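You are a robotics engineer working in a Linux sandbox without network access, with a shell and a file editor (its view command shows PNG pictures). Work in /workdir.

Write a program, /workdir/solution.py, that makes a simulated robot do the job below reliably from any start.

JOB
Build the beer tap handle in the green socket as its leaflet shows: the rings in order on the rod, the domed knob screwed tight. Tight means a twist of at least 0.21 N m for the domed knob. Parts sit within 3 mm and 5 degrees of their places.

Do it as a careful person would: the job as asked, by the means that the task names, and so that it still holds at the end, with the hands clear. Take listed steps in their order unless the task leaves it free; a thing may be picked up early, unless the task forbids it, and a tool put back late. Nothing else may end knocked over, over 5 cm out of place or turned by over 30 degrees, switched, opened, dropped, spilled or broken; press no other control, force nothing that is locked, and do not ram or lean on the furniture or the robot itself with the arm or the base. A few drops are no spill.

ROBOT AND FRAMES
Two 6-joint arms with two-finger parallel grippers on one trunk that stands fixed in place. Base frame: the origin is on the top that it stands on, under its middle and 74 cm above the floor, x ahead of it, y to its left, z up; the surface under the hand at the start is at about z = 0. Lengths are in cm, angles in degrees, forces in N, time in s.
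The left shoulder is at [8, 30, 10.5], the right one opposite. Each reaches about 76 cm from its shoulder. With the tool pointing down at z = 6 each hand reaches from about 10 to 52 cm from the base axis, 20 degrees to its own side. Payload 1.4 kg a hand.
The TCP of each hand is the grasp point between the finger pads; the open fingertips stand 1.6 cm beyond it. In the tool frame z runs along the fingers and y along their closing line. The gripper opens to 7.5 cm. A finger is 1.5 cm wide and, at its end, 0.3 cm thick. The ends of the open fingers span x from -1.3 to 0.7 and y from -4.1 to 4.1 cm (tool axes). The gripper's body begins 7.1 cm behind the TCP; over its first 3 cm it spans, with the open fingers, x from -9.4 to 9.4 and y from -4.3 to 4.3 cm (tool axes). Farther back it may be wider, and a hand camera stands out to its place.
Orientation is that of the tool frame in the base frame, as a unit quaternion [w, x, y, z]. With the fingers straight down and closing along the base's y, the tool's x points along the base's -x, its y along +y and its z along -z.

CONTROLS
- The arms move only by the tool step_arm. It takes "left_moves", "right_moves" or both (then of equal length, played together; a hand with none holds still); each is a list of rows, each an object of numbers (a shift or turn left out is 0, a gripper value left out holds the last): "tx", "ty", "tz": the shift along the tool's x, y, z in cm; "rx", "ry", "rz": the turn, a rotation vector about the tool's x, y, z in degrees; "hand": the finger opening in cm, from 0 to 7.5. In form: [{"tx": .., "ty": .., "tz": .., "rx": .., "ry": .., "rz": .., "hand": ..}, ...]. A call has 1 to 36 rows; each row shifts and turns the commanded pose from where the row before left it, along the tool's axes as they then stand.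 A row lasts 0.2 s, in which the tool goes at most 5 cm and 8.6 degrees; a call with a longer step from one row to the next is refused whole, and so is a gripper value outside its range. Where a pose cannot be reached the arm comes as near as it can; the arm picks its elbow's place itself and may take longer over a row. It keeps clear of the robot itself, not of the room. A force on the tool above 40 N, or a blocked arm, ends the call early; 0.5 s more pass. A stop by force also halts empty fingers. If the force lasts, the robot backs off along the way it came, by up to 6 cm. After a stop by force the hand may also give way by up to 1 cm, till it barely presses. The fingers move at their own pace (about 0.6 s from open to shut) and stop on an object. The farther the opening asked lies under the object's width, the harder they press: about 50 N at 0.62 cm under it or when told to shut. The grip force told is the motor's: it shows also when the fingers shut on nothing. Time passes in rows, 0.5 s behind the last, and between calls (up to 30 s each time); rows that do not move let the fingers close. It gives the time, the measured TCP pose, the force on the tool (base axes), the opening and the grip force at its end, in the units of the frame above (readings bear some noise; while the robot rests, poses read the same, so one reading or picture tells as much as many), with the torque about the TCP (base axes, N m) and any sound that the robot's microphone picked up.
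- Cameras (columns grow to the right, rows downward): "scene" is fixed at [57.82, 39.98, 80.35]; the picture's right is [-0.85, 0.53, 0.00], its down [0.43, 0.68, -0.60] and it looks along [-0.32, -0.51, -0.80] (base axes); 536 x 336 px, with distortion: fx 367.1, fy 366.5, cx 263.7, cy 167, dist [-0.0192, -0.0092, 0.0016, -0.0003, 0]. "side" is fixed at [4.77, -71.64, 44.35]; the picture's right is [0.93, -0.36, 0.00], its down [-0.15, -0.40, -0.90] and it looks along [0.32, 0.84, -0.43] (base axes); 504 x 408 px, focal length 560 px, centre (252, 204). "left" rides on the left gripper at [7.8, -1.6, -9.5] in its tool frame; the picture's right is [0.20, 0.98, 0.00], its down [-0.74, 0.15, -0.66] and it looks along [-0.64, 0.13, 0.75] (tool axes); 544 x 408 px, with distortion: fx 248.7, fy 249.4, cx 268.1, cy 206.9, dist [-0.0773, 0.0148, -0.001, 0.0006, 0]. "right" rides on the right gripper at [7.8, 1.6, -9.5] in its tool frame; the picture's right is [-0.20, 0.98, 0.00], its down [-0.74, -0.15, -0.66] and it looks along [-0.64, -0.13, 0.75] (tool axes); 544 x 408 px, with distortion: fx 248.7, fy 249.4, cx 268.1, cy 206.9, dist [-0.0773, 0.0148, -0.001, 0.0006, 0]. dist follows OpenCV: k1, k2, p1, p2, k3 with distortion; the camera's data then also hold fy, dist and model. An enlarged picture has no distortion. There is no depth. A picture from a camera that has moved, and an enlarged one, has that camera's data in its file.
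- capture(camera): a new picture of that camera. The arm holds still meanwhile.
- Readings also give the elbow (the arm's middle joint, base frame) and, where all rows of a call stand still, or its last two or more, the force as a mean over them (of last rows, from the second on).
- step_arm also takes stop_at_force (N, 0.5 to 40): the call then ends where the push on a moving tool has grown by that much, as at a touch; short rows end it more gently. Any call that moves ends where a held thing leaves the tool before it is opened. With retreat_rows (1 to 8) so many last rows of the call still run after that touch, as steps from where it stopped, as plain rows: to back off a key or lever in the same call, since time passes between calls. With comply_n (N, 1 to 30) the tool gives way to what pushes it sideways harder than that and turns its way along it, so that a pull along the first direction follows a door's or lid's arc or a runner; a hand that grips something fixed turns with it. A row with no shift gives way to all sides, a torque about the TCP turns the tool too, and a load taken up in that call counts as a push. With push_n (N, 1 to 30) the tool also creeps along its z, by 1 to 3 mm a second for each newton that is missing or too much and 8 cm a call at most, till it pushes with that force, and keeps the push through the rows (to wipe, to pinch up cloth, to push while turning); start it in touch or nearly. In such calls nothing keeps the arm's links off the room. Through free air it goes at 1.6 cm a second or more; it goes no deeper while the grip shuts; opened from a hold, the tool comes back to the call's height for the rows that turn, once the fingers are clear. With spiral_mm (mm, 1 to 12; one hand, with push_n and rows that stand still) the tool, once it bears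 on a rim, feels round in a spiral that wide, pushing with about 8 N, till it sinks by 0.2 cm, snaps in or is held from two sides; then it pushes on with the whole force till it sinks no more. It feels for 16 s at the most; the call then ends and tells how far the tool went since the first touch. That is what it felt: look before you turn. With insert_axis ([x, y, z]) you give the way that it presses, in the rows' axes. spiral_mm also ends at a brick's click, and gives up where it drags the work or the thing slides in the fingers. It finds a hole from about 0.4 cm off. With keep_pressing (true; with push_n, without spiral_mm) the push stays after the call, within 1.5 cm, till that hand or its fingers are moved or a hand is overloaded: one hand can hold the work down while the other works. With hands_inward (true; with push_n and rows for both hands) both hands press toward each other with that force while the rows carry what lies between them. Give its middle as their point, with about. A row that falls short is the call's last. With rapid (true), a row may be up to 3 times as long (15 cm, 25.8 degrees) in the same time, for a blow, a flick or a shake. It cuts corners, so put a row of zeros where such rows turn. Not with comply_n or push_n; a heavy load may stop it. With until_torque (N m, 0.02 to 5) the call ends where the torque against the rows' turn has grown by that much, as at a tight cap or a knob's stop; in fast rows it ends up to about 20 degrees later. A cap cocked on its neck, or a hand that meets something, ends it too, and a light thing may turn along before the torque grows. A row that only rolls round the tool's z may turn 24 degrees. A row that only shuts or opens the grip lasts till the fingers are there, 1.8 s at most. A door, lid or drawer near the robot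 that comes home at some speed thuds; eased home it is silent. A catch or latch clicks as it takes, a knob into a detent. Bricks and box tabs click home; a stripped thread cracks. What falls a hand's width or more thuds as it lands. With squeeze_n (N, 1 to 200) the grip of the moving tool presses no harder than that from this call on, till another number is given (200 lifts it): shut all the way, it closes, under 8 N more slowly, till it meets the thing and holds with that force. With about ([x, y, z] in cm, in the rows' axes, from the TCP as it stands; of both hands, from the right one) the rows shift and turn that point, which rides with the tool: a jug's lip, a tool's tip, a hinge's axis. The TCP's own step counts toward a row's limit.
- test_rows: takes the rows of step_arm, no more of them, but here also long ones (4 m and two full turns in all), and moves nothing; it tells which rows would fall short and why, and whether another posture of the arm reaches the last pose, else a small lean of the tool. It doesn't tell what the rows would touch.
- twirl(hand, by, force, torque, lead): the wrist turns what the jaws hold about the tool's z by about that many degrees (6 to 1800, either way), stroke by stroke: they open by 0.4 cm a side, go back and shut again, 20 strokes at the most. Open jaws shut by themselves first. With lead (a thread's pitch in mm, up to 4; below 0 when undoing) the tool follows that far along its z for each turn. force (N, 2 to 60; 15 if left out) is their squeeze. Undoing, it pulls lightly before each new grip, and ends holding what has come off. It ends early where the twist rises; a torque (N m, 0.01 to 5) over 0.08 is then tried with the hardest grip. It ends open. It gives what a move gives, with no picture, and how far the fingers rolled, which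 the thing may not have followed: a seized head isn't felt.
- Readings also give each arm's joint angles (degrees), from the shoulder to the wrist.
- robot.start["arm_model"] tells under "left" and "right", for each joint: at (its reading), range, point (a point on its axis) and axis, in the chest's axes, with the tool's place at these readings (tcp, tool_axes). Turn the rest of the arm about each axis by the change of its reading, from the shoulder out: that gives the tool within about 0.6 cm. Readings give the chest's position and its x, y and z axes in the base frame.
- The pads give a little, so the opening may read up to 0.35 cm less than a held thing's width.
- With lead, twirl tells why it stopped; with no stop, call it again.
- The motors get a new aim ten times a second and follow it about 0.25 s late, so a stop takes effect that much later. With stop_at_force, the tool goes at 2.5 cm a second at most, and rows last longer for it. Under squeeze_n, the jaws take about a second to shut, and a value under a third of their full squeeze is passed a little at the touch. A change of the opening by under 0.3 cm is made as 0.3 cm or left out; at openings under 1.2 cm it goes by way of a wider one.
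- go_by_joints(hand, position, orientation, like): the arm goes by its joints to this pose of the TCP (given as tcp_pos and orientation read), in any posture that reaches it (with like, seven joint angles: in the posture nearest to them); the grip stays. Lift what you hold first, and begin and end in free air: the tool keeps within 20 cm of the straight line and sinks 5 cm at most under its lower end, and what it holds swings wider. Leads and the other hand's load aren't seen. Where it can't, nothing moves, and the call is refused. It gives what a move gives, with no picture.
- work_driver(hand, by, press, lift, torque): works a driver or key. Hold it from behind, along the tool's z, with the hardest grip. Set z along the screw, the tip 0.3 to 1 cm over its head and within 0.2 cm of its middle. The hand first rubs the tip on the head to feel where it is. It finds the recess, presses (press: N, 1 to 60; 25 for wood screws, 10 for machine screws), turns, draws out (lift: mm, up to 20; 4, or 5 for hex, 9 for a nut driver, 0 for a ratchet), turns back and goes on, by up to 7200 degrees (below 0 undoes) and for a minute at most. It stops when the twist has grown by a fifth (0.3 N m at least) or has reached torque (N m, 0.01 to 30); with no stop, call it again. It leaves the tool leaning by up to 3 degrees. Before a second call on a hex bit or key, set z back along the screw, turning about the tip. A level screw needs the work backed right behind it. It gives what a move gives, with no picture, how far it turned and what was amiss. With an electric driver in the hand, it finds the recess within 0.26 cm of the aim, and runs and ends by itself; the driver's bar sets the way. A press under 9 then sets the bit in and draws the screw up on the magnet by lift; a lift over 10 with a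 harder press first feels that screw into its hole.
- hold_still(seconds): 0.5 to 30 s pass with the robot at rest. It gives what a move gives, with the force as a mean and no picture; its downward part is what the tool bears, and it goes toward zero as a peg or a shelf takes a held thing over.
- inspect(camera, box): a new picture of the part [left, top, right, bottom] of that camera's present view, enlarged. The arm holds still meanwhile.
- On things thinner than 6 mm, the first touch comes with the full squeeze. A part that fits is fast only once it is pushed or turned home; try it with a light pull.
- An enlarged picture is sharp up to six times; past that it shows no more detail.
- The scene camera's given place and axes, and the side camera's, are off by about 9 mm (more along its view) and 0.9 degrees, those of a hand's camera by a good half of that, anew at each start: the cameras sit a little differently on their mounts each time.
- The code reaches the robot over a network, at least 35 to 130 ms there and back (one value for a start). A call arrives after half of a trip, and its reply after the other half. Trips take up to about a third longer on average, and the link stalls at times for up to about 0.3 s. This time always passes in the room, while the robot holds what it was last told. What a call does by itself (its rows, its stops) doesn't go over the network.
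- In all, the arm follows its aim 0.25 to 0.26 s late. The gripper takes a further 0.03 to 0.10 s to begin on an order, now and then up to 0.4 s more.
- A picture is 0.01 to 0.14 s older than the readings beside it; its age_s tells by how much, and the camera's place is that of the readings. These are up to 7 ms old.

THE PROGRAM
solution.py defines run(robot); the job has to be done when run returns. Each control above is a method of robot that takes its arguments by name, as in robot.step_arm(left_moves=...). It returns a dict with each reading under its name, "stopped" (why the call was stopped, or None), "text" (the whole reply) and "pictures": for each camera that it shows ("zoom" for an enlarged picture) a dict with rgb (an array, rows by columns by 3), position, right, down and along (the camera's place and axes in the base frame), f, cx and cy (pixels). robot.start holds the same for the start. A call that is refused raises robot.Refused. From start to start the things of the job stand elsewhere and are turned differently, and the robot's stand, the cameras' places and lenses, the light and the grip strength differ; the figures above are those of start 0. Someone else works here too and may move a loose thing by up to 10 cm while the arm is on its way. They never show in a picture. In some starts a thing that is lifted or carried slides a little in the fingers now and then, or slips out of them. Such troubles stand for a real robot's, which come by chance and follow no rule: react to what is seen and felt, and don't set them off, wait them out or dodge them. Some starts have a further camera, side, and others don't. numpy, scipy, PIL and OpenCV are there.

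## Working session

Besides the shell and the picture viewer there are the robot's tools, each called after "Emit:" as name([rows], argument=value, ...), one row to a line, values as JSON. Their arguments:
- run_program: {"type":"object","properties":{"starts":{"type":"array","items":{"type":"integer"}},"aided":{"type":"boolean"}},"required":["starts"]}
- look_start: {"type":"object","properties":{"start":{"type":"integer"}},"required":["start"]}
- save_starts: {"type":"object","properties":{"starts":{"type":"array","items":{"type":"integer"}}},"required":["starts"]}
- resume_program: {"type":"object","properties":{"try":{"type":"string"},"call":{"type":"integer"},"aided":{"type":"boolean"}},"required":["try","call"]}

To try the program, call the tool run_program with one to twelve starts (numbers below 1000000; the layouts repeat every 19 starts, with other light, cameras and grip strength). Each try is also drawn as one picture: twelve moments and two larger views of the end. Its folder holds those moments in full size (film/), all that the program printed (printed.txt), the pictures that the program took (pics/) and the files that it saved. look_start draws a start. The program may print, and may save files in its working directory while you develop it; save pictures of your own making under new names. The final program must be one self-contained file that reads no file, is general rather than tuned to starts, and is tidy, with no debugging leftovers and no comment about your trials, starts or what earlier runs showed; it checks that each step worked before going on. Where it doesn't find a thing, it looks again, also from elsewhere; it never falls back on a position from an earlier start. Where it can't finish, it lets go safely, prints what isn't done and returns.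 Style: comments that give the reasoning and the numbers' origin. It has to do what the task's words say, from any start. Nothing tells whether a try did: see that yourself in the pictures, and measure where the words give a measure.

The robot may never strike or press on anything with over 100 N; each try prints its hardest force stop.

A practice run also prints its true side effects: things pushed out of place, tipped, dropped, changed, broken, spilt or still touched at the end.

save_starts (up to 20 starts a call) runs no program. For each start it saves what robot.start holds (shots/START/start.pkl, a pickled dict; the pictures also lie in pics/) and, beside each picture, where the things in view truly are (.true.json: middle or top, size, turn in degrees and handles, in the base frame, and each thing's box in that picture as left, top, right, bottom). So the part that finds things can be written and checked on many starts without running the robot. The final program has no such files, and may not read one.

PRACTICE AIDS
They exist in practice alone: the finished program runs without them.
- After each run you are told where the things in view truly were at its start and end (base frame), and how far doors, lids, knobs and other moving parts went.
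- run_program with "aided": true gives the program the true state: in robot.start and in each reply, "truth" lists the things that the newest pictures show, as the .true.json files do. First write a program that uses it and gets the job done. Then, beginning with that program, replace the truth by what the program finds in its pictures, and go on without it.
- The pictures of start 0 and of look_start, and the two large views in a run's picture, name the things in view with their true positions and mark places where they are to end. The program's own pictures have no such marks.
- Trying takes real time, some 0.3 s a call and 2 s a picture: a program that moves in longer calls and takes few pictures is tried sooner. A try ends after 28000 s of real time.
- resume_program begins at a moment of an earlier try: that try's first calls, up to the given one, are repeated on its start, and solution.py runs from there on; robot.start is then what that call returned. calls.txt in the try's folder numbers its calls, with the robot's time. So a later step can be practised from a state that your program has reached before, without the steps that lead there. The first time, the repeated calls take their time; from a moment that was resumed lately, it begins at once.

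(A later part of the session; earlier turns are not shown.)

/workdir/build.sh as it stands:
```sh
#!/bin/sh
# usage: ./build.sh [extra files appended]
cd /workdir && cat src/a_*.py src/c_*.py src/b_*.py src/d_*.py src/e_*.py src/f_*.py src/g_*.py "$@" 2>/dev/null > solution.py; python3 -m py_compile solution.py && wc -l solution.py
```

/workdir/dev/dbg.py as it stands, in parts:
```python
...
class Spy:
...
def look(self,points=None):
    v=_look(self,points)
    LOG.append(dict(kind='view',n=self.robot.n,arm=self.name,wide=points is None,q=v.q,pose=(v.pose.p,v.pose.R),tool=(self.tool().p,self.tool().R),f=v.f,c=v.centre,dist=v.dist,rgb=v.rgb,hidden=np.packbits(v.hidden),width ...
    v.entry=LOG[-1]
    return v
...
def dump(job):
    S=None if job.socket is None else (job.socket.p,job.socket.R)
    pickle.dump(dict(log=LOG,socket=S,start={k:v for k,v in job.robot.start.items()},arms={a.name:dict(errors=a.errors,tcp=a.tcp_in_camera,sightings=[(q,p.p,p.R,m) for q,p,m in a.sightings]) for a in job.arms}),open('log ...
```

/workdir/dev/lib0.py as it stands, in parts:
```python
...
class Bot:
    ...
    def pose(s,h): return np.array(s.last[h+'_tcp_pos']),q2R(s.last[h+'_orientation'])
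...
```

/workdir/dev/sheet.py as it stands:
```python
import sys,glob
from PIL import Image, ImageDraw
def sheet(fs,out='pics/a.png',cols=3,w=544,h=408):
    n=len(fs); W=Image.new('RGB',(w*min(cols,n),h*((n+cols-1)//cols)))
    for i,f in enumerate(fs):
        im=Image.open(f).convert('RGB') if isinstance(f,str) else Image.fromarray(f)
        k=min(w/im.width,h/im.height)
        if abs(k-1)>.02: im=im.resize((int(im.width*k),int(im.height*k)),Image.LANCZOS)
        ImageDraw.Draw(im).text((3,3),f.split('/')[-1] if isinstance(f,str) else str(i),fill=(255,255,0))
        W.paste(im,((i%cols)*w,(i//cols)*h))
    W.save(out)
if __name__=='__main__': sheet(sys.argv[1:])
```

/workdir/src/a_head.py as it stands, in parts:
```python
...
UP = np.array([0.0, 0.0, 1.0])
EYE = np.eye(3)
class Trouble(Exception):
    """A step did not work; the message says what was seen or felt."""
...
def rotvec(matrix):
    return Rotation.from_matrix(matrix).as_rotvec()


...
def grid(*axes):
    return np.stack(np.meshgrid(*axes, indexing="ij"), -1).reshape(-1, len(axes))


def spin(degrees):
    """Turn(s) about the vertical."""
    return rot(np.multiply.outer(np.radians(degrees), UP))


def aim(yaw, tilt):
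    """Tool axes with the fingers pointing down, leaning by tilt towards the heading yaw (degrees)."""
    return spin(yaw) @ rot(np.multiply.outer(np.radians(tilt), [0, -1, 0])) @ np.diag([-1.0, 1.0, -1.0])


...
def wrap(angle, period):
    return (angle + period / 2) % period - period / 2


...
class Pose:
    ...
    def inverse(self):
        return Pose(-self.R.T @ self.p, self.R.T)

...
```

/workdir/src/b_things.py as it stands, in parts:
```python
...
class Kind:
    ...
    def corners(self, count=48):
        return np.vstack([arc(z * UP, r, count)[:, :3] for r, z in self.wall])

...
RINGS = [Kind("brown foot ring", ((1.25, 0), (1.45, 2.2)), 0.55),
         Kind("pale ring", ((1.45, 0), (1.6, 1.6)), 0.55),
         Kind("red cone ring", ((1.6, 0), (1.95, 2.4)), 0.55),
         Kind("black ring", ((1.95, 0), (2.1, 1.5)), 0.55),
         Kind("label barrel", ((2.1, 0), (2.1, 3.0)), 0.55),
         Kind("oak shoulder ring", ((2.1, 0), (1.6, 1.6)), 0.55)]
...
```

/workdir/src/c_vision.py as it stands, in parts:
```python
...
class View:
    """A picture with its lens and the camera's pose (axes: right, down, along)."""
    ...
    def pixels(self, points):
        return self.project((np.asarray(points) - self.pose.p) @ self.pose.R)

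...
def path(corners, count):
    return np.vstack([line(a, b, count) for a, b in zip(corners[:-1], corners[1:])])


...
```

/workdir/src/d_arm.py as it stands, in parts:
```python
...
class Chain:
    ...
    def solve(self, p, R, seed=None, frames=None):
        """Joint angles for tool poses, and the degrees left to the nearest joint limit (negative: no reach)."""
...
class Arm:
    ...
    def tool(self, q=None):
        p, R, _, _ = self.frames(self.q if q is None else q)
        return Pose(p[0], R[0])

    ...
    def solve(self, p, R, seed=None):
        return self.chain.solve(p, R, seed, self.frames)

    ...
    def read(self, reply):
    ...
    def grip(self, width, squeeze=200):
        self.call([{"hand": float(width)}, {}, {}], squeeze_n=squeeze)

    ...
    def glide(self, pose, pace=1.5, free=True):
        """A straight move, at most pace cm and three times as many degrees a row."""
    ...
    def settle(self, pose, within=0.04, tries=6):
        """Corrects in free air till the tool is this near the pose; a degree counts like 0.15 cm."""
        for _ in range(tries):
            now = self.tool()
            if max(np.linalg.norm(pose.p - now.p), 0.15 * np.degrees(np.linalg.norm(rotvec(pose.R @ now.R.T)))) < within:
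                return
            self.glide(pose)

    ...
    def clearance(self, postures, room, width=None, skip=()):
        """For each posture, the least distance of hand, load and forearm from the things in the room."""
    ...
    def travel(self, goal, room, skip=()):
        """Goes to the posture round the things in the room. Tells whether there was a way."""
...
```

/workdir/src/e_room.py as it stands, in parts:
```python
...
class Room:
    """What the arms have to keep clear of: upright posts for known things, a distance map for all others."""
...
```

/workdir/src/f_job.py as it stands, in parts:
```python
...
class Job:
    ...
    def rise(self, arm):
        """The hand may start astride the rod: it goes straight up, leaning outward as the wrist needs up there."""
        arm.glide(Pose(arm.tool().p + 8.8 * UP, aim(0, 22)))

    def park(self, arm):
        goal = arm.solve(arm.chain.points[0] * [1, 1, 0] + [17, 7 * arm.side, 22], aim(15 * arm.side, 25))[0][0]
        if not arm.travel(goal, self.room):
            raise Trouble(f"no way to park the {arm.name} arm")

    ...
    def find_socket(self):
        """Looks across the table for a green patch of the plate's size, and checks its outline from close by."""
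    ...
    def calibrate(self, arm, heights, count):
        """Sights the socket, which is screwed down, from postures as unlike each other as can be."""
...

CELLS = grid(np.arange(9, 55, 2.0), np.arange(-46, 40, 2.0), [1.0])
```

Emit:
run_program(starts=[0,7], aided=true)

```text
start 0: the program ran to its end; ended at 89 s after 61 calls; force stops 0; side effects: none; picture: runs/008_start0/film.png
truly, at the start (base frame, cm): core rod middle [43.0, -17.0, 8.6], turned -70.0 degrees; brown foot ring middle [47.5, 15.1, 1.1], turned -168.0 degrees; pale ring middle [30.0, -23.8, 0.8], turned 115.0 degrees; red cone ring middle [34.4, -16.8, 1.2], turned 39.0 degrees; black ring middle [37.5, 13.4, 0.8], turned 108.0 degrees; label barrel middle [45.2, 6.8, 1.5], turned 135.0 degrees; oak shoulder ring middle [33.5, 5.3, 0.8], turned -136.0 degrees; domed knob middle [46.0, 20.6, 1.6], turned -18.0 degrees; wide green sleeve middle [41.5, 29.0, 3.8], turned 90.0 degrees; red sleeve middle [34.5, 38.0, 3.8], turned 90.0 degrees; worn sleeve middle [37.5, 51.0, 6.2], turned 90.0 degrees; pale slat middle [21.9, -40.6, 2.3], turned 0.0 degrees; handle peg middle [39.0, -53.3, 3.2], turned -90.0 degrees; pale slat middle [21.9, -44.8, 2.3], turned 0.0 degrees; pale slat middle [21.9, -49.0, 2.3], turned 0.0 degrees; leaflet middle [60.4, -9.3, 13.3], turned -91.0 degrees
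truly, at the end (base frame, cm): core rod middle [43.0, -17.0, 8.6], turned -70.0 degrees; brown foot ring middle [47.5, 15.1, 1.1], turned -168.0 degrees; pale ring middle [30.0, -23.8, 0.8], turned 115.0 degrees; red cone ring middle [34.4, -16.8, 1.2], turned 39.0 degrees; black ring middle [37.5, 13.4, 0.8], turned 108.0 degrees; label barrel middle [45.2, 6.8, 1.5], turned 135.0 degrees; oak shoulder ring middle [33.5, 5.3, 0.8], turned -136.0 degrees; domed knob middle [46.0, 20.6, 1.6], turned -18.0 degrees; pale slat middle [21.9, -40.6, 2.3], turned 0.0 degrees; pale slat middle [21.9, -44.8, 2.3], turned 0.0 degrees; pale slat middle [21.9, -49.0, 2.3], turned 0.0 degrees; red sleeve middle [34.5, 38.0, 3.8], turned 90.0 degrees; pale slat middle [21.9, -53.2, 2.3], turned 0.0 degrees; wide green sleeve middle [41.5, 29.0, 3.8], turned 90.0 degrees; red slat middle [21.9, -57.4, 2.3], turned 0.0 degrees; handle peg middle [39.0, -53.3, 3.2], turned -90.0 degrees
socket [37.26 -4.58 -0.  ] [0.   0.   0.45] true [37.5 -5.   8.6]
[5, 4] [array([-0.03,  0.2 , 12.63]), array([ 0.15, -0.57, 12.11])]
right True 16.5 0.28; left True 13.1 0.21; right True 10.2 0.17; left True 10.3 0.14; right True 9.1 0.12; left True 4.7 0.1; cpu 3.020024279

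start 7: the program ran to its end; ended at 71 s after 61 calls; force stops 0; side effects: none; picture: runs/008_start7/film.png
truly, at the start (base frame, cm): core rod middle [33.0, -27.0, 8.6], turned -70.0 degrees; brown foot ring middle [37.2, -20.9, 1.1], turned -54.0 degrees; pale ring middle [15.4, -16.3, 0.8], turned -11.0 degrees; red cone ring middle [26.8, -1.0, 1.2], turned -152.0 degrees; black ring middle [36.6, -13.7, 0.8], turned 67.0 degrees; label barrel middle [29.3, -37.4, 1.5], turned -164.0 degrees; oak shoulder ring middle [16.6, -9.4, 0.8], turned 98.0 degrees; domed knob middle [24.8, 11.5, 1.6], turned -158.0 degrees; wide green sleeve middle [31.5, 19.0, 3.8], turned 90.0 degrees; black thumb nut middle [27.5, 41.0, 12.5], turned -90.0 degrees; leaflet middle [51.9, 41.0, 13.3], turned -90.0 degrees; clamp washer middle [27.5, 41.0, 10.7], turned 90.0 degrees; red sleeve middle [24.5, 28.0, 3.8], turned 90.0 degrees; worn sleeve middle [27.5, 41.0, 6.2], turned 90.0 degrees; leaflet middle [52.4, -16.0, 13.3], turned -88.0 degrees; pale slat middle [11.9, -50.6, 2.3], turned 0.0 degrees
truly, at the end (base frame, cm): core rod middle [33.0, -27.0, 8.6], turned -70.0 degrees; brown foot ring middle [37.2, -20.9, 1.1], turned -54.0 degrees; pale ring middle [15.4, -16.3, 0.8], turned -11.0 degrees; red cone ring middle [26.8, -1.0, 1.2], turned -152.0 degrees; black ring middle [36.6, -13.7, 0.8], turned 67.0 degrees; label barrel middle [29.3, -37.4, 1.5], turned -164.0 degrees; oak shoulder ring middle [16.6, -9.4, 0.8], turned 98.0 degrees; domed knob middle [24.8, 11.5, 1.6], turned -158.0 degrees; black thumb nut middle [27.5, 41.0, 12.5], turned -90.0 degrees; clamp washer middle [27.5, 41.0, 10.7], turned 90.0 degrees; worn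 sleeve middle [27.5, 41.0, 6.2], turned 90.0 degrees; red sleeve middle [24.5, 28.0, 3.8], turned 90.0 degrees; wide green sleeve middle [31.5, 19.0, 3.8], turned 90.0 degrees; leaflet middle [52.4, -16.0, 13.3], turned -88.0 degrees; leaflet middle [51.9, 41.0, 13.3], turned -90.0 degrees; pale slat middle [11.9, -50.6, 2.3], turned 0.0 degrees
socket [ 26.55 -14.12   0.  ] [ 0.    0.   -2.25] true [ 27.5 -15.    8.6]
[5, 4] [array([ 0.25, -0.84, 11.96]), array([-0.49, -0.33, 10.92])]
right True 39.2 0.33; left True 16.9 0.23; right True 12.3 0.16; right True 9.5 0.13; right True 7.0 0.12; right True 5.3 0.1; cpu 3.165767131
```

```bash
cd /workdir && cat > dev/load.py <<'EOF'
import glob,pickle,sys,time
sys.path.insert(0,'/workdir/dev')
from sheet import sheet
for f in sorted(glob.glob('/workdir/src/[ac]_*.py'))+sorted(glob.glob('/workdir/src/[bdefg]_*.py')): exec(compile(open(f).read(),f,'exec'))
np.set_printoptions(precision=2,suppress=True,linewidth=170)
def mkview(e):
    v=View(dict(rgb=e['rgb'],position=e['pose'][0],right=e['pose'][1][:,0],down=e['pose'][1][:,1],along=e['pose'][1][:,2],f=e['f'][0],fy=e['f'][1],cx=e['c'][0]+.5,cy=e['c'][1]+.5,dist=e['dist']))
    v.hidden=np.unpackbits(e['hidden'])[:v.hidden.size].reshape(v.hidden.shape); v.q=e['q']; v.e=e; return v
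def load(run):
    D=pickle.load(open(glob.glob(f'/workdir/runs/{run}/log.pkl')[0],'rb'))
    D['views']=[mkview(e) for e in D['log'] if e['kind']=='view']; D['S']=Pose(*D['socket']) if D['socket'] else None
    return D
def draw(v,P,im=None,col=(0,255,255)):
    im=v.rgb.copy() if im is None else im
    for u in v.pixels(P):
        if 0<=u[0]<im.shape[1]-1 and 0<=u[1]<im.shape[0]-1: im[int(round(u[1])),int(round(u[0]))]=col
    return im
EOF
python3 - <<'EOF'
exec(open('/workdir/dev/load.py').read())
D=load('008_start0'); W=[v for v in D['views'] if v.e['wide']]
ims=[]
for v in W[:12]:
    im=v.rgb.copy(); c,_=cv2.findContours(v.hidden,cv2.RETR_LIST,cv2.CHAIN_APPROX_NONE); cv2.drawContours(im,c,-1,(255,0,255),1); ims.append(im)
sheet(ims,cols=4,w=408,h=306)
EOF
```

```text
(no output)
```

View /workdir/pics/a.png

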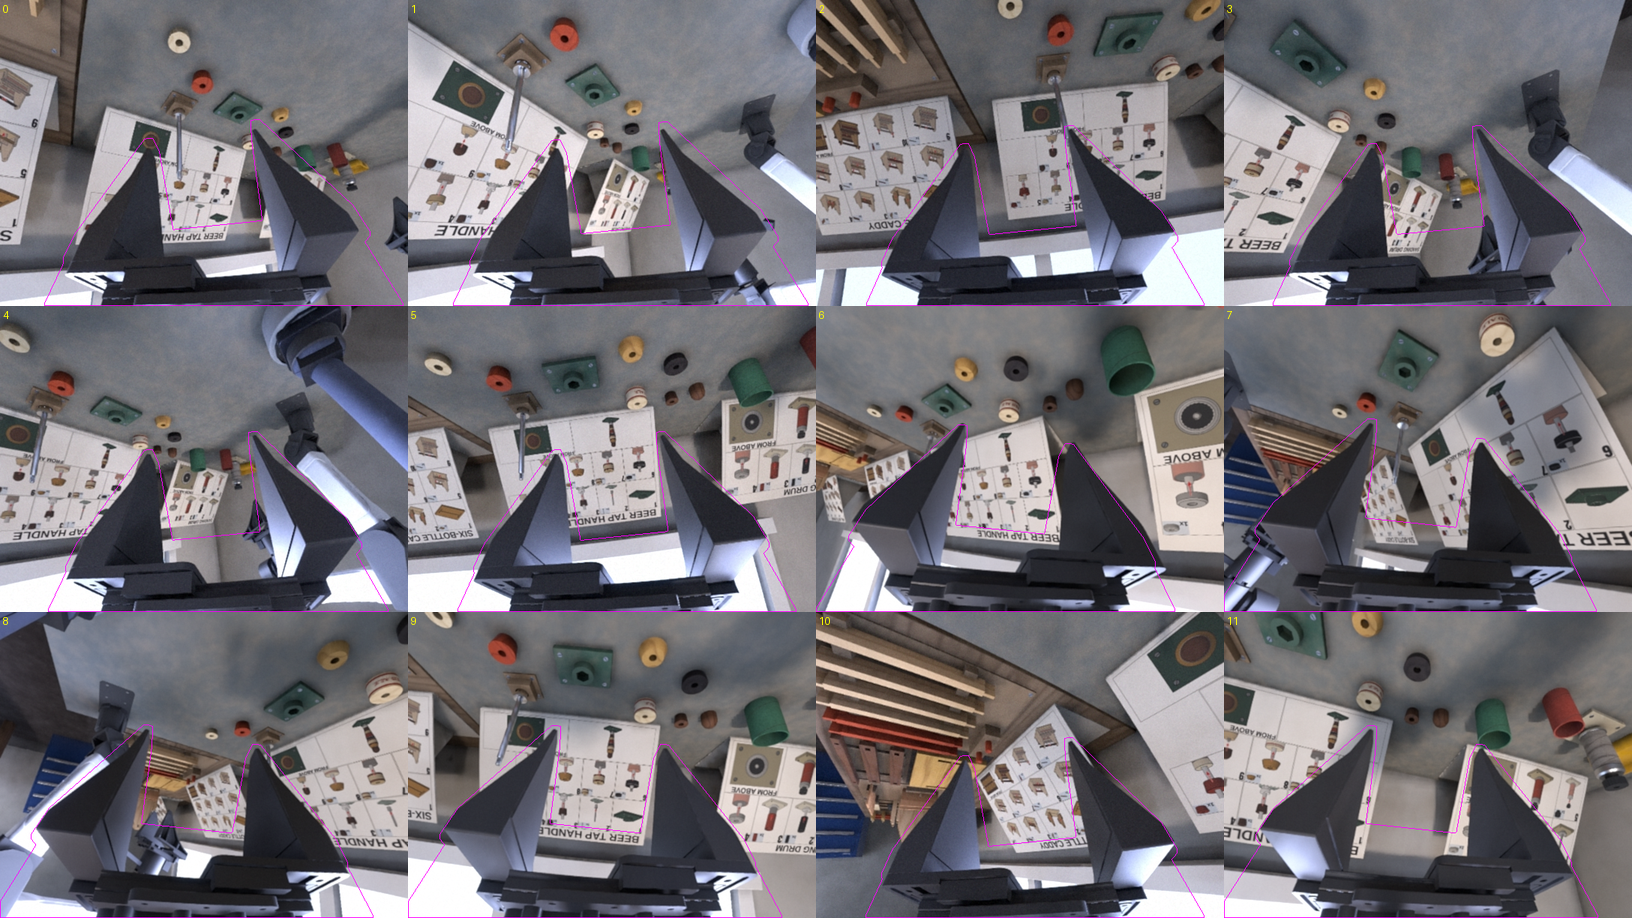

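```bash
cd /workdir && python3 - <<'EOF'
s=open('src/f_job.py').read()
s=s.replace('''
CELLS = grid(''','''
    # -- picking up

    def best_heading(self, arm, poses, width, skip, headings=None):
        """The heading about their common vertical at which the tool takes all poses most freely.

        poses(heading) gives the poses. Returns the heading and its merit, which is negative if none will do.
        """
        bearing = np.degrees(np.arctan2(*(poses(0)[0].p - arm.chain.points[0])[1::-1]))
        headings = bearing + np.arange(-100, 101, 5) if headings is None else np.array(headings)
        tried = [pose for h in headings for pose in poses(h)]
        q, slack = arm.solve(np.array([t.p for t in tried]), np.array([t.R for t in tried]))
        slack = slack.reshape(len(headings), -1).min(1)
        room = arm.clearance(q, self.room, width, skip).reshape(len(headings), -1).min(1)
        merit = np.minimum(room, 2.5) + np.minimum(slack, 20) / 20 + 1 - np.abs(wrap(headings - bearing, 360)) / 120
        merit[(room < 0.3) | (slack < 3)] = -1
        return headings[merit.argmax()], merit.max()

    def go(self, arm, pose, skip=()):
        q, slack = arm.solve(pose.p, pose.R)
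        if slack[0] < 0 or not arm.travel(q[0], self.room, skip):
            raise Trouble(f"the {arm.name} arm finds no free way")


TILT = 25


def hold(axis_point, yaw, behind=0.45):
    """The tool's pose for holding an upright thing; the pads' middle lies a little beyond the TCP."""
    return Pose(axis_point - behind * spin(yaw)[:, 0], aim(yaw, TILT))


CELLS = grid(''')
open('src/f_job.py','w').write(s)
EOF
cat > dev/pre.py <<'EOF'
def truth_room(job):
    off=job.socket.p-(np.round((np.array(TRUTH['core rod']['centre'])-[3,3,0])/5)*5+[3-5.5,3+12,0])*[1,1,0]
    S0=job.socket.p-off
    job.W=Pose(job.socket.p,job.socket.R)@Pose(-S0,EYE)
    for n,t in TRUTH.items():
        if t['size'][0]<6: job.room.posts[n]=(*job.W(t['centre'])[:2],t['size'][0]/2,t['foot_top_z'][1])
    job.room.posts['holder']=(*job.W(S0+[5.5,-12,0])[:2],3.6,2.3)
    g=grid(*[np.arange(n) for n in Room.SHAPE])+Room.CORNER
    job.room.map=((S0[0]+14-g[:,0])*.87+g[:,2]*.5).reshape(Room.SHAPE)
def tp(job,name):
    t=TRUTH[name]; return job.W([*t['centre'][:2],t['foot_top_z'][0]])
def tell(job,name):
    t=TRUTH[name]; return f"{name} {job.W(t['centre'])-job.socket.p} yaw {t['yaw']} tilt {t['tilt']}"
def prepare(job):
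    for a in job.arms: job.rise(a)
    job.park(job.left); job.find_socket(); job.calibrate(job.right,(21.5,23),5)
    truth_room(job); job.calibrate(job.right,(4,14),5)
def say(a,pose,txt=''):
    t=a.tool(); print(f'[{a.robot.n}] {txt} miss',t.p-pose.p,np.degrees(rotvec(t.R@pose.R.T)),'F',a.force,'w',a.width)
EOF
cat > dev/exp6.py <<'EOF'
def run(robot):
    job=Job(Spy(robot)); a=job.right
    try:
        prepare(job)
        foot=tp(job,'core rod'); at=foot+10.6*UP
        yaw,m=job.best_heading(a,lambda h:[hold(at,h),hold(at,h,4.5)],4,['core rod']); print('yaw',yaw,m)
        job.go(a,hold(at,yaw,5)); a.grip(4); NOTE[0]='rod hover'
        a.look(foot+grid([-4,4],[-4,4],[0,3])); a.look(foot+grid([-1,1],[-1,1],[15,17])); a.look()
        a.glide(hold(at,yaw)); say(a,hold(at,yaw),'glide')
        for k in range(4): a.glide(hold(at,yaw)); say(a,hold(at,yaw),'settle')
        a.grip(0); say(a,hold(at,yaw),'gripped'); a.look(); print(tell(job,'core rod'))
        T=hold(at+4*UP,yaw); a.glide(T,.7); say(a,T,'lifted'); a.settle(T); say(a,T,'settled'); NOTE[0]='rod held'
        a.look(); print(tell(job,'core rod'))
        a.look(foot+4*UP+grid([-1.5,1.5],[-1.5,1.5],[0,3]))
        for dy in(0,-20,10):
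            T=hold(job.socket.p+14.2*UP,yaw+dy); a.glide(T); a.settle(T); say(a,T,'over socket')
            a.look(job.socket.p+grid([-1.8,1.8],[-1.8,1.8],[2,6.5])); print(tell(job,'core rod'))
        a.look()
        T=hold(job.socket.p+14.2*UP,yaw-20); a.glide(T); a.settle(T)
        for z in np.arange(13.4,10.3,-.3):
            T=hold(job.socket.p+z*UP,yaw-20); a.glide(T,free=z>13); say(a,T,f'down {z:.1f}')
            if a.tool().p[2]-T.p[2]>.5: break
        a.look(job.socket.p+grid([-1.8,1.8],[-1.8,1.8],[2,6.5])); print(tell(job,'core rod'))
        a.grip(4); a.look(job.socket.p+grid([-1.8,1.8],[-1.8,1.8],[2,6.5])); print(tell(job,'core rod'))
        a.glide(hold(job.socket.p+12*UP,yaw-20,6))
    finally:
        dump(job); print('cpu',time.process_time())
EOF
./build.sh dev/dbg.py dev/pre.py dev/exp6.py
```

```text
881 solution.py
```

Emit:
run_program(starts=[7], aided=true)

```text
start 7: the program ran to its end; ended at 100 s after 99 calls; force stops 0; side effects: none; picture: runs/009_start7/film.png
truly, at the start (base frame, cm): core rod middle [33.0, -27.0, 8.6], turned -70.0 degrees; brown foot ring middle [37.2, -20.9, 1.1], turned -54.0 degrees; pale ring middle [15.4, -16.3, 0.8], turned -11.0 degrees; red cone ring middle [26.8, -1.0, 1.2], turned -152.0 degrees; black ring middle [36.6, -13.7, 0.8], turned 67.0 degrees; label barrel middle [29.3, -37.4, 1.5], turned -164.0 degrees; oak shoulder ring middle [16.6, -9.4, 0.8], turned 98.0 degrees; domed knob middle [24.8, 11.5, 1.6], turned -158.0 degrees; wide green sleeve middle [31.5, 19.0, 3.8], turned 90.0 degrees; black thumb nut middle [27.5, 41.0, 12.5], turned -90.0 degrees; leaflet middle [51.9, 41.0, 13.3], turned -90.0 degrees; clamp washer middle [27.5, 41.0, 10.7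], turned 90.0 degrees; red sleeve middle [24.5, 28.0, 3.8], turned 90.0 degrees; worn sleeve middle [27.5, 41.0, 6.2], turned 90.0 degrees; leaflet middle [52.4, -16.0, 13.3], turned -88.0 degrees; pale slat middle [11.9, -50.6, 2.3], turned 0.0 degrees
truly, at the end (base frame, cm): core rod middle [27.5, -15.0, 9.2], turned -90.0 degrees; brown foot ring middle [37.2, -20.9, 1.1], turned -54.0 degrees; pale ring middle [15.4, -16.3, 0.8], turned -11.0 degrees; red cone ring middle [26.8, -1.0, 1.2], turned -152.0 degrees; black ring middle [36.6, -13.7, 0.8], turned 67.0 degrees; label barrel middle [29.3, -37.4, 1.5], turned -164.0 degrees; oak shoulder ring middle [16.6, -9.4, 0.8], turned 98.0 degrees; domed knob middle [24.8, 11.5, 1.6], turned -158.0 degrees; black thumb nut middle [27.5, 41.0, 12.5], turned -90.0 degrees; clamp washer middle [27.5, 41.0, 10.7], turned 90.0 degrees; worn sleeve middle [27.5, 41.0, 6.2], turned 90.0 degrees; red sleeve middle [24.5, 28.0, 3.8], turned 90.0 degrees; wide green sleeve middle [31.5, 19.0, 3.8], turned 90.0 degrees; leaflet middle [52.4, -16.0, 13.3], turned -88.0 degrees; leaflet middle [51.9, 41.0, 13.3], turned -90.0 degrees; pale slat middle [11.9, -50.6, 2.3], turned 0.0 degrees
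yaw 8.4994011599537 4.5
[41] glide miss [-0.12 -0.08 -0.32] [ 0.15 -0.05  0.04] F [-2.4 -0.5 -1.7] w 3.99
[42] settle miss [-0.03 -0.07 -0.09] [-0.33  0.39 -0.05] F [-3.1 -1.8 -2.8] w 3.99
[43] settle miss [0.08 0.03 0.06] [ 0.06 -0.18 -0.1 ] F [2.3 0.3 1.2] w 3.99
[44] settle miss [0.07 0.04 0.1 ] [ 0.15 -0.18  0.04] F [-0.7 -0.2 -0.6] w 3.99
[45] settle miss [0.07 0.02 0.09] [-0.08 -0.19 -0.01] F [ 0.2 -0.7  0. ] w 3.99
[46] gripped miss [0.06 0.02 0.08] [ 0.04 -0.18  0.01] F [ 0.1 -0.2  0.8] w 0.9
core rod [  5.04 -12.2    8.6 ] yaw -70.0 tilt 0
[48] lifted miss [-0.18  0.04 -0.22] [ 0.01  0.8  -0.08] F [-2.5 -0.2 -3.9] w 0.9
[54] settled miss [-0.04  0.02 -0.04] [0.02 0.09 0.02] F [-0.5  0.2 -0.4] w 0.9
core rod [  4.94 -12.2   12.4 ] yaw -70.0 tilt 0
[63] over socket miss [ 0.01  0.01 -0.01] [-0.08  0.1   0.12] F [-1.3 -0.7 -2. ] w 0.9
core rod [-0.1  0.  11.7] yaw -70.0 tilt 0
[71] over socket miss [ 0.02 -0.07 -0.1 ] [-0.16  0.26 -0.13] F [-0.5 -0.4 -4.7] w 0.9
core rod [-0.  -0.1 11.6] yaw -90.0 tilt 1
[77] over socket miss [-0.   -0.04 -0.01] [-0.06  0.04  0.15] F [-2.4 -1.4 -2.9] w 0.9
core rod [-0.1  0.  11.7] yaw -60.0 tilt 0
[87] down 13.4 miss [0.07 0.04 0.02] [-0.21 -0.09  0.33] F [1.8 1.4 0.3] w 0.9
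[88] down 13.1 miss [0.   0.   0.07] [-0.01 -0.    0.02] F [2.1 1.4 0.3] w 0.9
[89] down 12.8 miss [0.04 0.03 0.1 ] [ 0.1  -0.24 -0.06] F [2.1 0.4 0.2] w 0.9
[90] down 12.5 miss [ 0.05 -0.02  0.02] [ 0.12 -0.23 -0.18] F [ 1.6  2.1 -0.1] w 0.9
[91] down 12.2 miss [ 0.01  0.04 -0.01] [ 0.19 -0.13  0.07] F [0.7 1.  1.5] w 0.9
[92] down 11.9 miss [ 0.02  0.02 -0.02] [0.06 0.01 0.15] F [0.8 0.1 0.8] w 0.9
[93] down 11.6 miss [-0.    0.06  0.07] [-0.1  -0.2   0.24] F [1.9 1.4 3.6] w 0.9
[94] down 11.3 miss [ 0.04 -0.05  0.35] [ 0.08 -0.22 -0.07] F [-1.2  0.4  3.6] w 0.9
[95] down 11.0 miss [-0.02  0.04  0.66] [ 0.13 -0.34  0.18] F [-0.1  0.1  6.9] w 0.9
core rod [0.  0.  9.2] yaw -90.0 tilt 0
core rod [0.  0.  9.2] yaw -90.0 tilt 0
cpu 2.456059181
```

```bash
cd /workdir; python3 - <<'EOF'
exec(open('/workdir/dev/load.py').read())
D=load('009_start7'); W=[v for v in D['views'] if v.e['note']]
print(len(W)); sheet([W[i].rgb for i in (0,1,5,6,7,8,9,10,11)])
EOF
```

```text
12
```

View /workdir/pics/a.png

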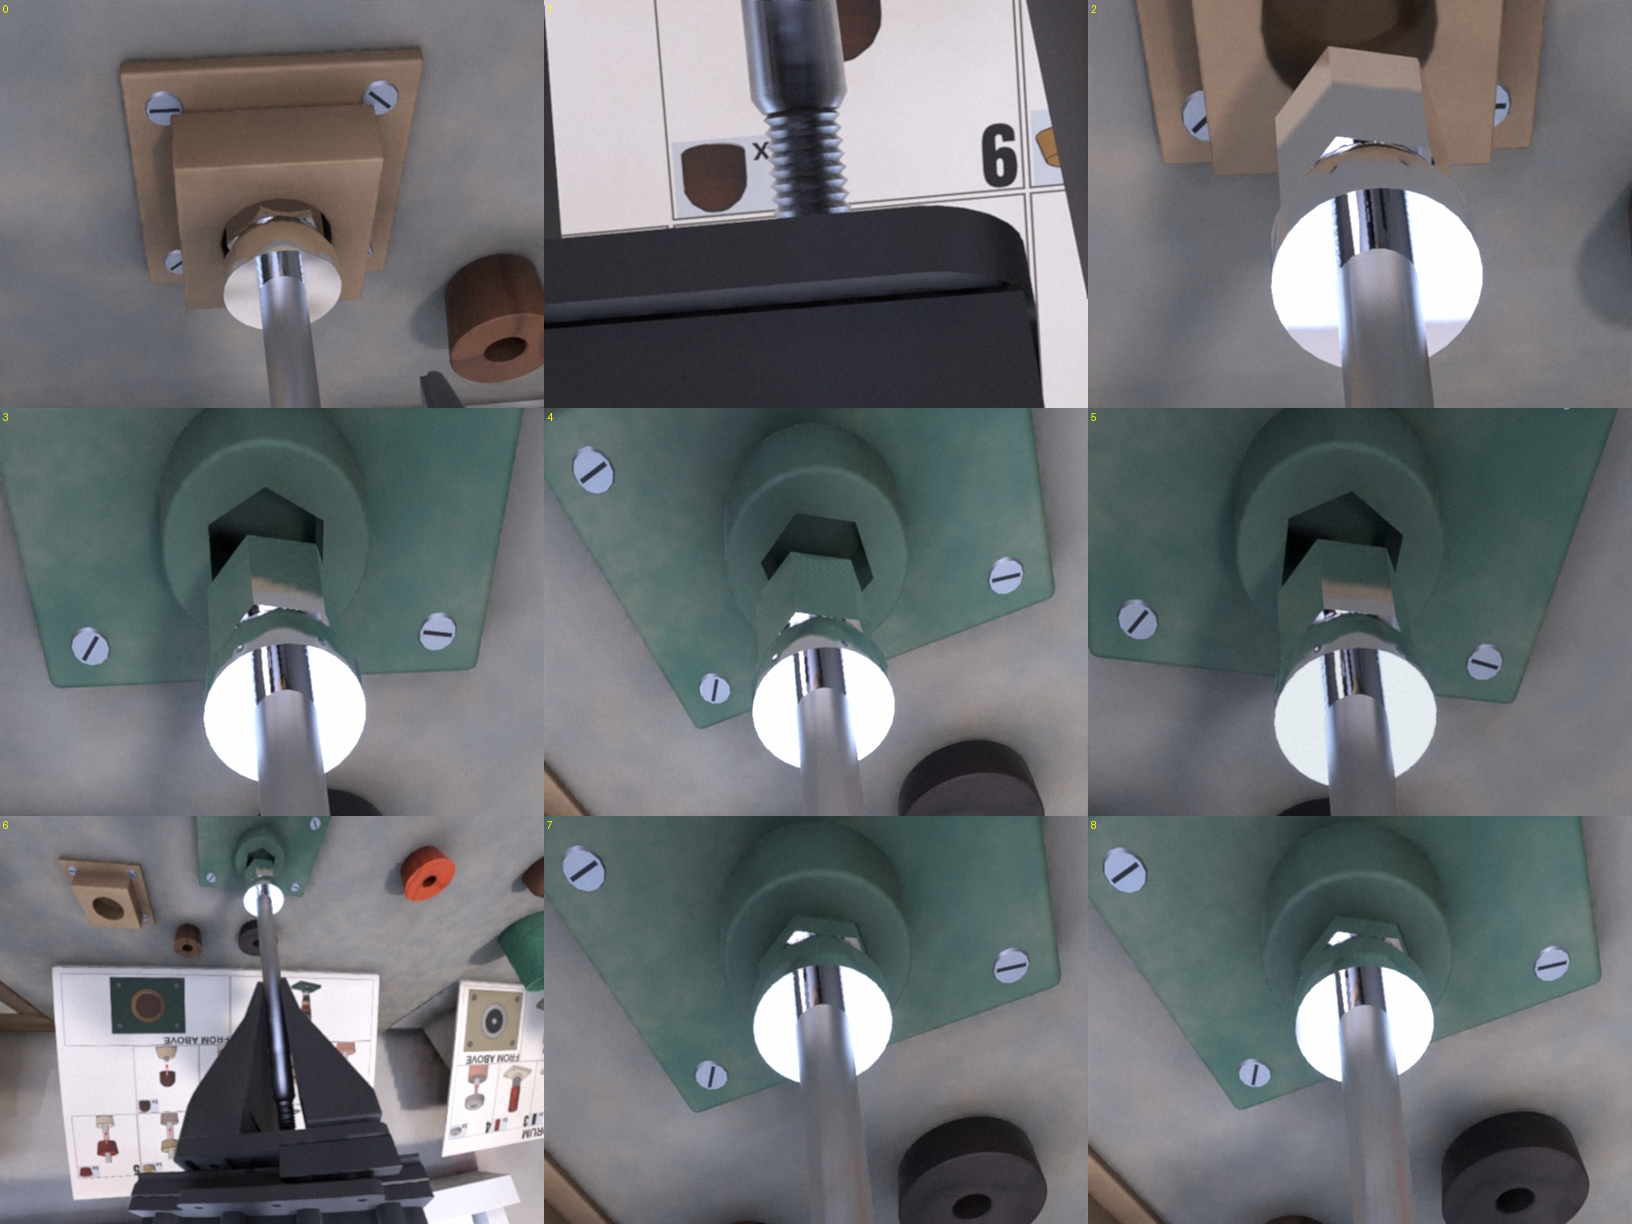

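```bash
cd /workdir && cat >> dev/pre.py <<'EOF'
def quick_rod(job):
    a=job.right
    foot=tp(job,'core rod'); at=foot+10.6*UP
    yaw,m=job.best_heading(a,lambda h:[hold(at,h),hold(at,h,4.5)],4,['core rod'])
    job.go(a,hold(at,yaw,5)); a.grip(4); a.glide(hold(at,yaw)); a.settle(hold(at,yaw),.1); a.grip(0)
    a.glide(hold(at+4*UP,yaw),.7); T=hold(job.socket.p+14.2*UP,yaw-20); a.glide(T); a.settle(T)
    for z in np.arange(13.4,10.3,-.3):
        T=hold(job.socket.p+z*UP,yaw-20); a.glide(T,free=z>13)
        if a.tool().p[2]-T.p[2]>.3: break
    a.grip(4); a.glide(hold(job.socket.p+12*UP,yaw-20,6)); a.look(); print(tell(job,'core rod'))
    job.room.posts['core rod']=(*job.socket.p[:2],1.2,17.4)
def quick_pick(job,k,z=1.9):
    a=job.right; at=tp(job,k.name)*[1,1,0]+z*UP; w=2*k.radius+1.8
    yaw,m=job.best_heading(a,lambda h:[hold(at+.7*UP,h),hold(at+4*UP,h)],w,[k.name]); print('---',k.name,'yaw',yaw,m)
    a.grip(w); job.go(a,hold(at+4*UP,yaw)); a.settle(hold(at+4*UP,yaw),.1); NOTE[0]='hover '+k.name
    a.look(at*[1,1,0]+grid([-3,3],[-3,3],[0,3])); at2=tp(job,k.name)*[1,1,0]+z*UP
    if np.linalg.norm(at2-at)>.5: print('MOVED',at2-at); job.room.posts[k.name]=(*at2[:2],k.radius,k.height); return quick_pick(job,k,z)
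    a.glide(hold(at+.6*UP,yaw),1); a.glide(hold(at,yaw)); a.settle(hold(at,yaw),.07,3); say(a,hold(at,yaw),'at grasp')
    a.grip(0); a.glide(hold(at+4*UP,yaw),1); NOTE[0]='held '+k.name; del job.room.posts[k.name]
    a.look(at+2*UP+grid([-2.5,2.5],[-2.5,2.5],[0,3])); print('w',a.width,tell(job,k.name),'hand',a.tool()([0,0,0])+.45*spin(yaw)[:,0]-job.socket.p)
    a.load=hold(z*UP,0).inverse()(k.corners(8))
EOF
cat > dev/exp7.py <<'EOF'
def run(robot):
    job=Job(Spy(robot)); a=job.right; S=None
    try:
        prepare(job); quick_rod(job); S=job.socket.p; seat=3.8
        yaw=np.degrees(np.arctan2(*(S-a.chain.points[0])[1::-1]))
        for k in RINGS:
            quick_pick(job,k)
            T=hold(S+(17.4+2+1.9)*UP,yaw); job.go(a,T); a.settle(T); NOTE[0]='over '+k.name
            a.look(S+grid([-2.5,2.5],[-2.5,2.5],[15,22])); print(tell(job,k.name),tell(job,'core rod'))
            T=hold(S+(17.4+.4+1.9)*UP,yaw); a.glide(T,.6); a.settle(T)
            z=17.8; low=max(seat-.2,17.4-6.8-1.9); out=[]
            while z>low:
                z=max(low,z-(.4 if z>15 else 1.2)); T=hold(S+(z+1.9)*UP,yaw); a.glide(T,.6,free=False); out.append(a.tool().p[2]-T.p[2])
                if out[-1]>.5: break
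            print('z',round(z,1),np.array(out)); a.grip(2*k.radius+1.5); a.load=a.load[:0]
            a.glide(hold(S+(z+2.5)*UP,yaw,5.5)); NOTE[0]='placed '+k.name; a.look(); print(tell(job,k.name)); seat+=k.height
            job.room.posts['stack']=(*S[:2],2.1,seat)
    finally:
        dump(job); print('cpu',time.process_time())
EOF
./build.sh dev/dbg.py dev/pre.py dev/exp7.py
```

```text
894 solution.py
```

Emit:
run_program(starts=[7], aided=true)

```text
start 7: the program crashed; ended at 294 s after 273 calls; force stops 1, the hardest at 40 N; side effects: none; picture: runs/010_start7/film.png
truly, at the start (base frame, cm): core rod middle [33.0, -27.0, 8.6], turned -70.0 degrees; brown foot ring middle [37.2, -20.9, 1.1], turned -54.0 degrees; pale ring middle [15.4, -16.3, 0.8], turned -11.0 degrees; red cone ring middle [26.8, -1.0, 1.2], turned -152.0 degrees; black ring middle [36.6, -13.7, 0.8], turned 67.0 degrees; label barrel middle [29.3, -37.4, 1.5], turned -164.0 degrees; oak shoulder ring middle [16.6, -9.4, 0.8], turned 98.0 degrees; domed knob middle [24.8, 11.5, 1.6], turned -158.0 degrees; wide green sleeve middle [31.5, 19.0, 3.8], turned 90.0 degrees; black thumb nut middle [27.5, 41.0, 12.5], turned -90.0 degrees; leaflet middle [51.9, 41.0, 13.3], turned -90.0 degrees; clamp washer middle [27.5, 41.0, 10.7], turned 90.0 degrees; red sleeve middle [24.5, 28.0, 3.8], turned 90.0 degrees; worn sleeve middle [27.5, 41.0, 6.2], turned 90.0 degrees; leaflet middle [52.4, -16.0, 13.3], turned -88.0 degrees; pale slat middle [11.9, -50.6, 2.3], turned 0.0 degrees
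truly, at the end (base frame, cm): core rod middle [27.5, -15.0, 9.2], turned -90.0 degrees; brown foot ring middle [27.5, -15.0, 5.1], turned -44.0 degrees; pale ring middle [27.5, -15.0, 7.0], turned 39.0 degrees; red cone ring middle [27.5, -15.0, 9.0], turned -171.0 degrees; black ring middle [27.5, -15.0, 10.9], turned 64.0 degrees; label barrel middle [27.6, -15.0, 13.2], turned -104.0 degrees; oak shoulder ring middle [18.1, -4.5, 0.8], turned 107.0 degrees; domed knob middle [24.8, 11.5, 1.6], turned -158.0 degrees; black thumb nut middle [27.5, 41.0, 12.5], turned -90.0 degrees; clamp washer middle [27.5, 41.0, 10.7], turned 90.0 degrees; worn sleeve middle [27.5, 41.0, 6.2], turned 90.0 degrees; red sleeve middle [24.5, 28.0, 3.8], turned 90.0 degrees; wide green sleeve middle [31.5, 19.0, 3.8], turned 90.0 degrees; leaflet middle [51.9, 41.0, 13.3], turned -90.0 degrees; leaflet middle [52.4, -16.0, 13.3], turned -88.0 degrees; pale slat middle [11.9, -50.6, 2.3], turned 0.0 degrees
 [0. 0. 7.] yaw 41.0 tilt 0
--- red cone ring yaw 56.37244456875956 3.9174503611291867
[152] at grasp miss [-0.03  0.1   0.04] [-0.02  0.1   0.15] F [0.9 0.4 0.1] w 5.67
w 3.72 red cone ring [-0.16 14.02  5.2 ] yaw -152.0 tilt 0 hand [ 0.03 14.04  5.93]
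red cone ring [-0.  -0.1 20.6] yaw -171.0 tilt 0 core rod [0.  0.  9.2] yaw -90.0 tilt 0
z 8.7 [ 0.06  0.03  0.11  0.11  0.25  0.09  0.06  0.   -0.01  0.06  0.06  0.02  0.11]
red cone ring [0. 0. 9.] yaw -171.0 tilt 0
--- black ring yaw 40.02643959895964 3.095555475983852
[192] at grasp miss [0.08 0.08 0.09] [-0.08 -0.09  0.04] F [-3.3 -2.5 -1.5] w 6.03
w 4.02 black ring [8.84 0.76 4.6 ] yaw 67.0 tilt 1 hand [8.92 0.8  5.82]
black ring [ 0.  0. 20.] yaw 65.0 tilt 0 core rod [0.  0.  9.2] yaw -90.0 tilt 0
z 9.8 [0.15 0.2  0.18 0.21 0.19 0.2  0.14 0.11 0.31 0.2  0.27 0.46 0.42]
black ring [ 0.   0.  10.9] yaw 64.0 tilt 0
--- label barrel yaw -22.1970186740388 3.875807240876665
[233] at grasp miss [-0.14  0.06 -0.11] [ 0.18  0.24 -0.14] F [-2.8  0.8 -0.1] w 6.03
w 4.08 label barrel [  0.93 -22.45   5.6 ] yaw -164.0 tilt 0 hand [  0.71 -22.42   5.79]
label barrel [ 0.3   0.09 21.1 ] yaw -104.0 tilt 0 core rod [0.  0.  9.2] yaw -90.0 tilt 0
z 11.3 [ 0.03  0.06 -0.01  0.07  0.04  0.03  0.1   0.13 -0.01  0.05  0.25]
label barrel [ 0.1 -0.  13.2] yaw -104.0 tilt 0
--- oak shoulder ring yaw 66.80340701539566 3.917481621733576
[272] at grasp miss [ 0.    0.03 -0.  ] [ 0.12 -0.08 -0.03] F [-0.1 -1.3 -1.6] w 5.97
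cpu 4.395308044
Traceback (most recent call last):
  File "solution.py", line 882, in run
    quick_pick(job,k)
    ~~~~~~~~~~^^^^^^^
  File "solution.py", line 873, in quick_pick
    a.grip(0); a.glide(hold(at+4*UP,yaw),1); NOTE[0]='held '+k.name; del job.room.posts[k.name]
    ~~~~~~^^^
  File "solution.py", line 521, in grip
    self.call([{"hand": float(width)}, {}, {}], squeeze_n=squeeze)
    ~~~~~~~~~^^^^^^^^^^^^^^^^^^^^^^^^^^^^^^^^^^^^^^^^^^^^^^^^^^^^^
  File "solution.py", line 518, in call
    raise Trouble(f"the {self.name} arm stopped short: {reply['stopped'] or 'out of reach'}")
<run_path>.Trouble: the right arm stopped short: stopped in row 1 (right hand): the force on the tool passed its limit at 40 N (the readings are from after the stop); the commanded pose is now the measured one
```

```bash
cd /workdir && head -14 runs/010_start7/printed.txt; python3 - <<'EOF'
exec(open('/workdir/dev/load.py').read())
D=load('010_start7'); W=[v for v in D['views'] if v.e['note']]
for v in W[-2:]: print(v.e['note'],v.e['truth']['oak shoulder ring'])
sheet([W[i].rgb for i in (0,1,2,3,13,14,17,18,19,20)]+sorted(glob.glob('runs/010_start7/film/*'))[-2:],cols=4,w=408,h=306)
EOF
```

```text
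core rod [0.  0.  9.2] yaw -90.0 tilt 0
--- brown foot ring yaw 28.130446221634102 3.8338787531665783
[71] at grasp miss [ 0.07 -0.04 -0.05] [-0.05 -0.02 -0.  ] F [ 1.1  0.8 -1.5] w 4.71
w 2.73 brown foot ring [ 9.26 -6.36  5.1 ] yaw -54.0 tilt 0 hand [ 9.39 -6.4   5.86]
brown foot ring [ 0.   0.  20.6] yaw -44.0 tilt 0 core rod [0.  0.  9.2] yaw -90.0 tilt 0
z 8.7 [ 0.1  -0.    0.07  0.04  0.06 -0.08  0.05  0.07  0.03  0.05  0.02  0.13  0.07]
brown foot ring [0.  0.  5.1] yaw -44.0 tilt 0
--- pale ring yaw 32.26654295305228 3.667519446330174
[116] at grasp miss [0.14 0.16 0.27] [ 0.6  -0.42  0.11] F [ 0.9 -0.8 -0.7] w 5.04
w 2.97 pale ring [-12.34  -0.92   4.7 ] yaw -11.0 tilt 0 hand [-12.08  -0.82   6.07]
pale ring [-0.21 -0.29 19.9 ] yaw -6.0 tilt 1 core rod [0.  0.  9.2] yaw -90.0 tilt 0
z 17.0 [0.33 0.69]
pale ring [0. 0. 7.] yaw 41.0 tilt 0
--- red cone ring yaw 56.37244456875956 3.9174503611291867
placed label barrel {'name': 'oak shoulder ring', 'centre': [16.6, -9.4, 0.8], 'size': [4.2, 4.2, 1.6], 'yaw': 98.0, 'tilt': 0, 'foot_top_z': [0.0, 1.6]}
hover oak shoulder ring {'name': 'oak shoulder ring', 'centre': [16.6, -9.4, 0.8], 'size': [4.2, 4.2, 1.6], 'yaw': 98.0, 'tilt': 0, 'foot_top_z': [0.0, 1.6]}
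```

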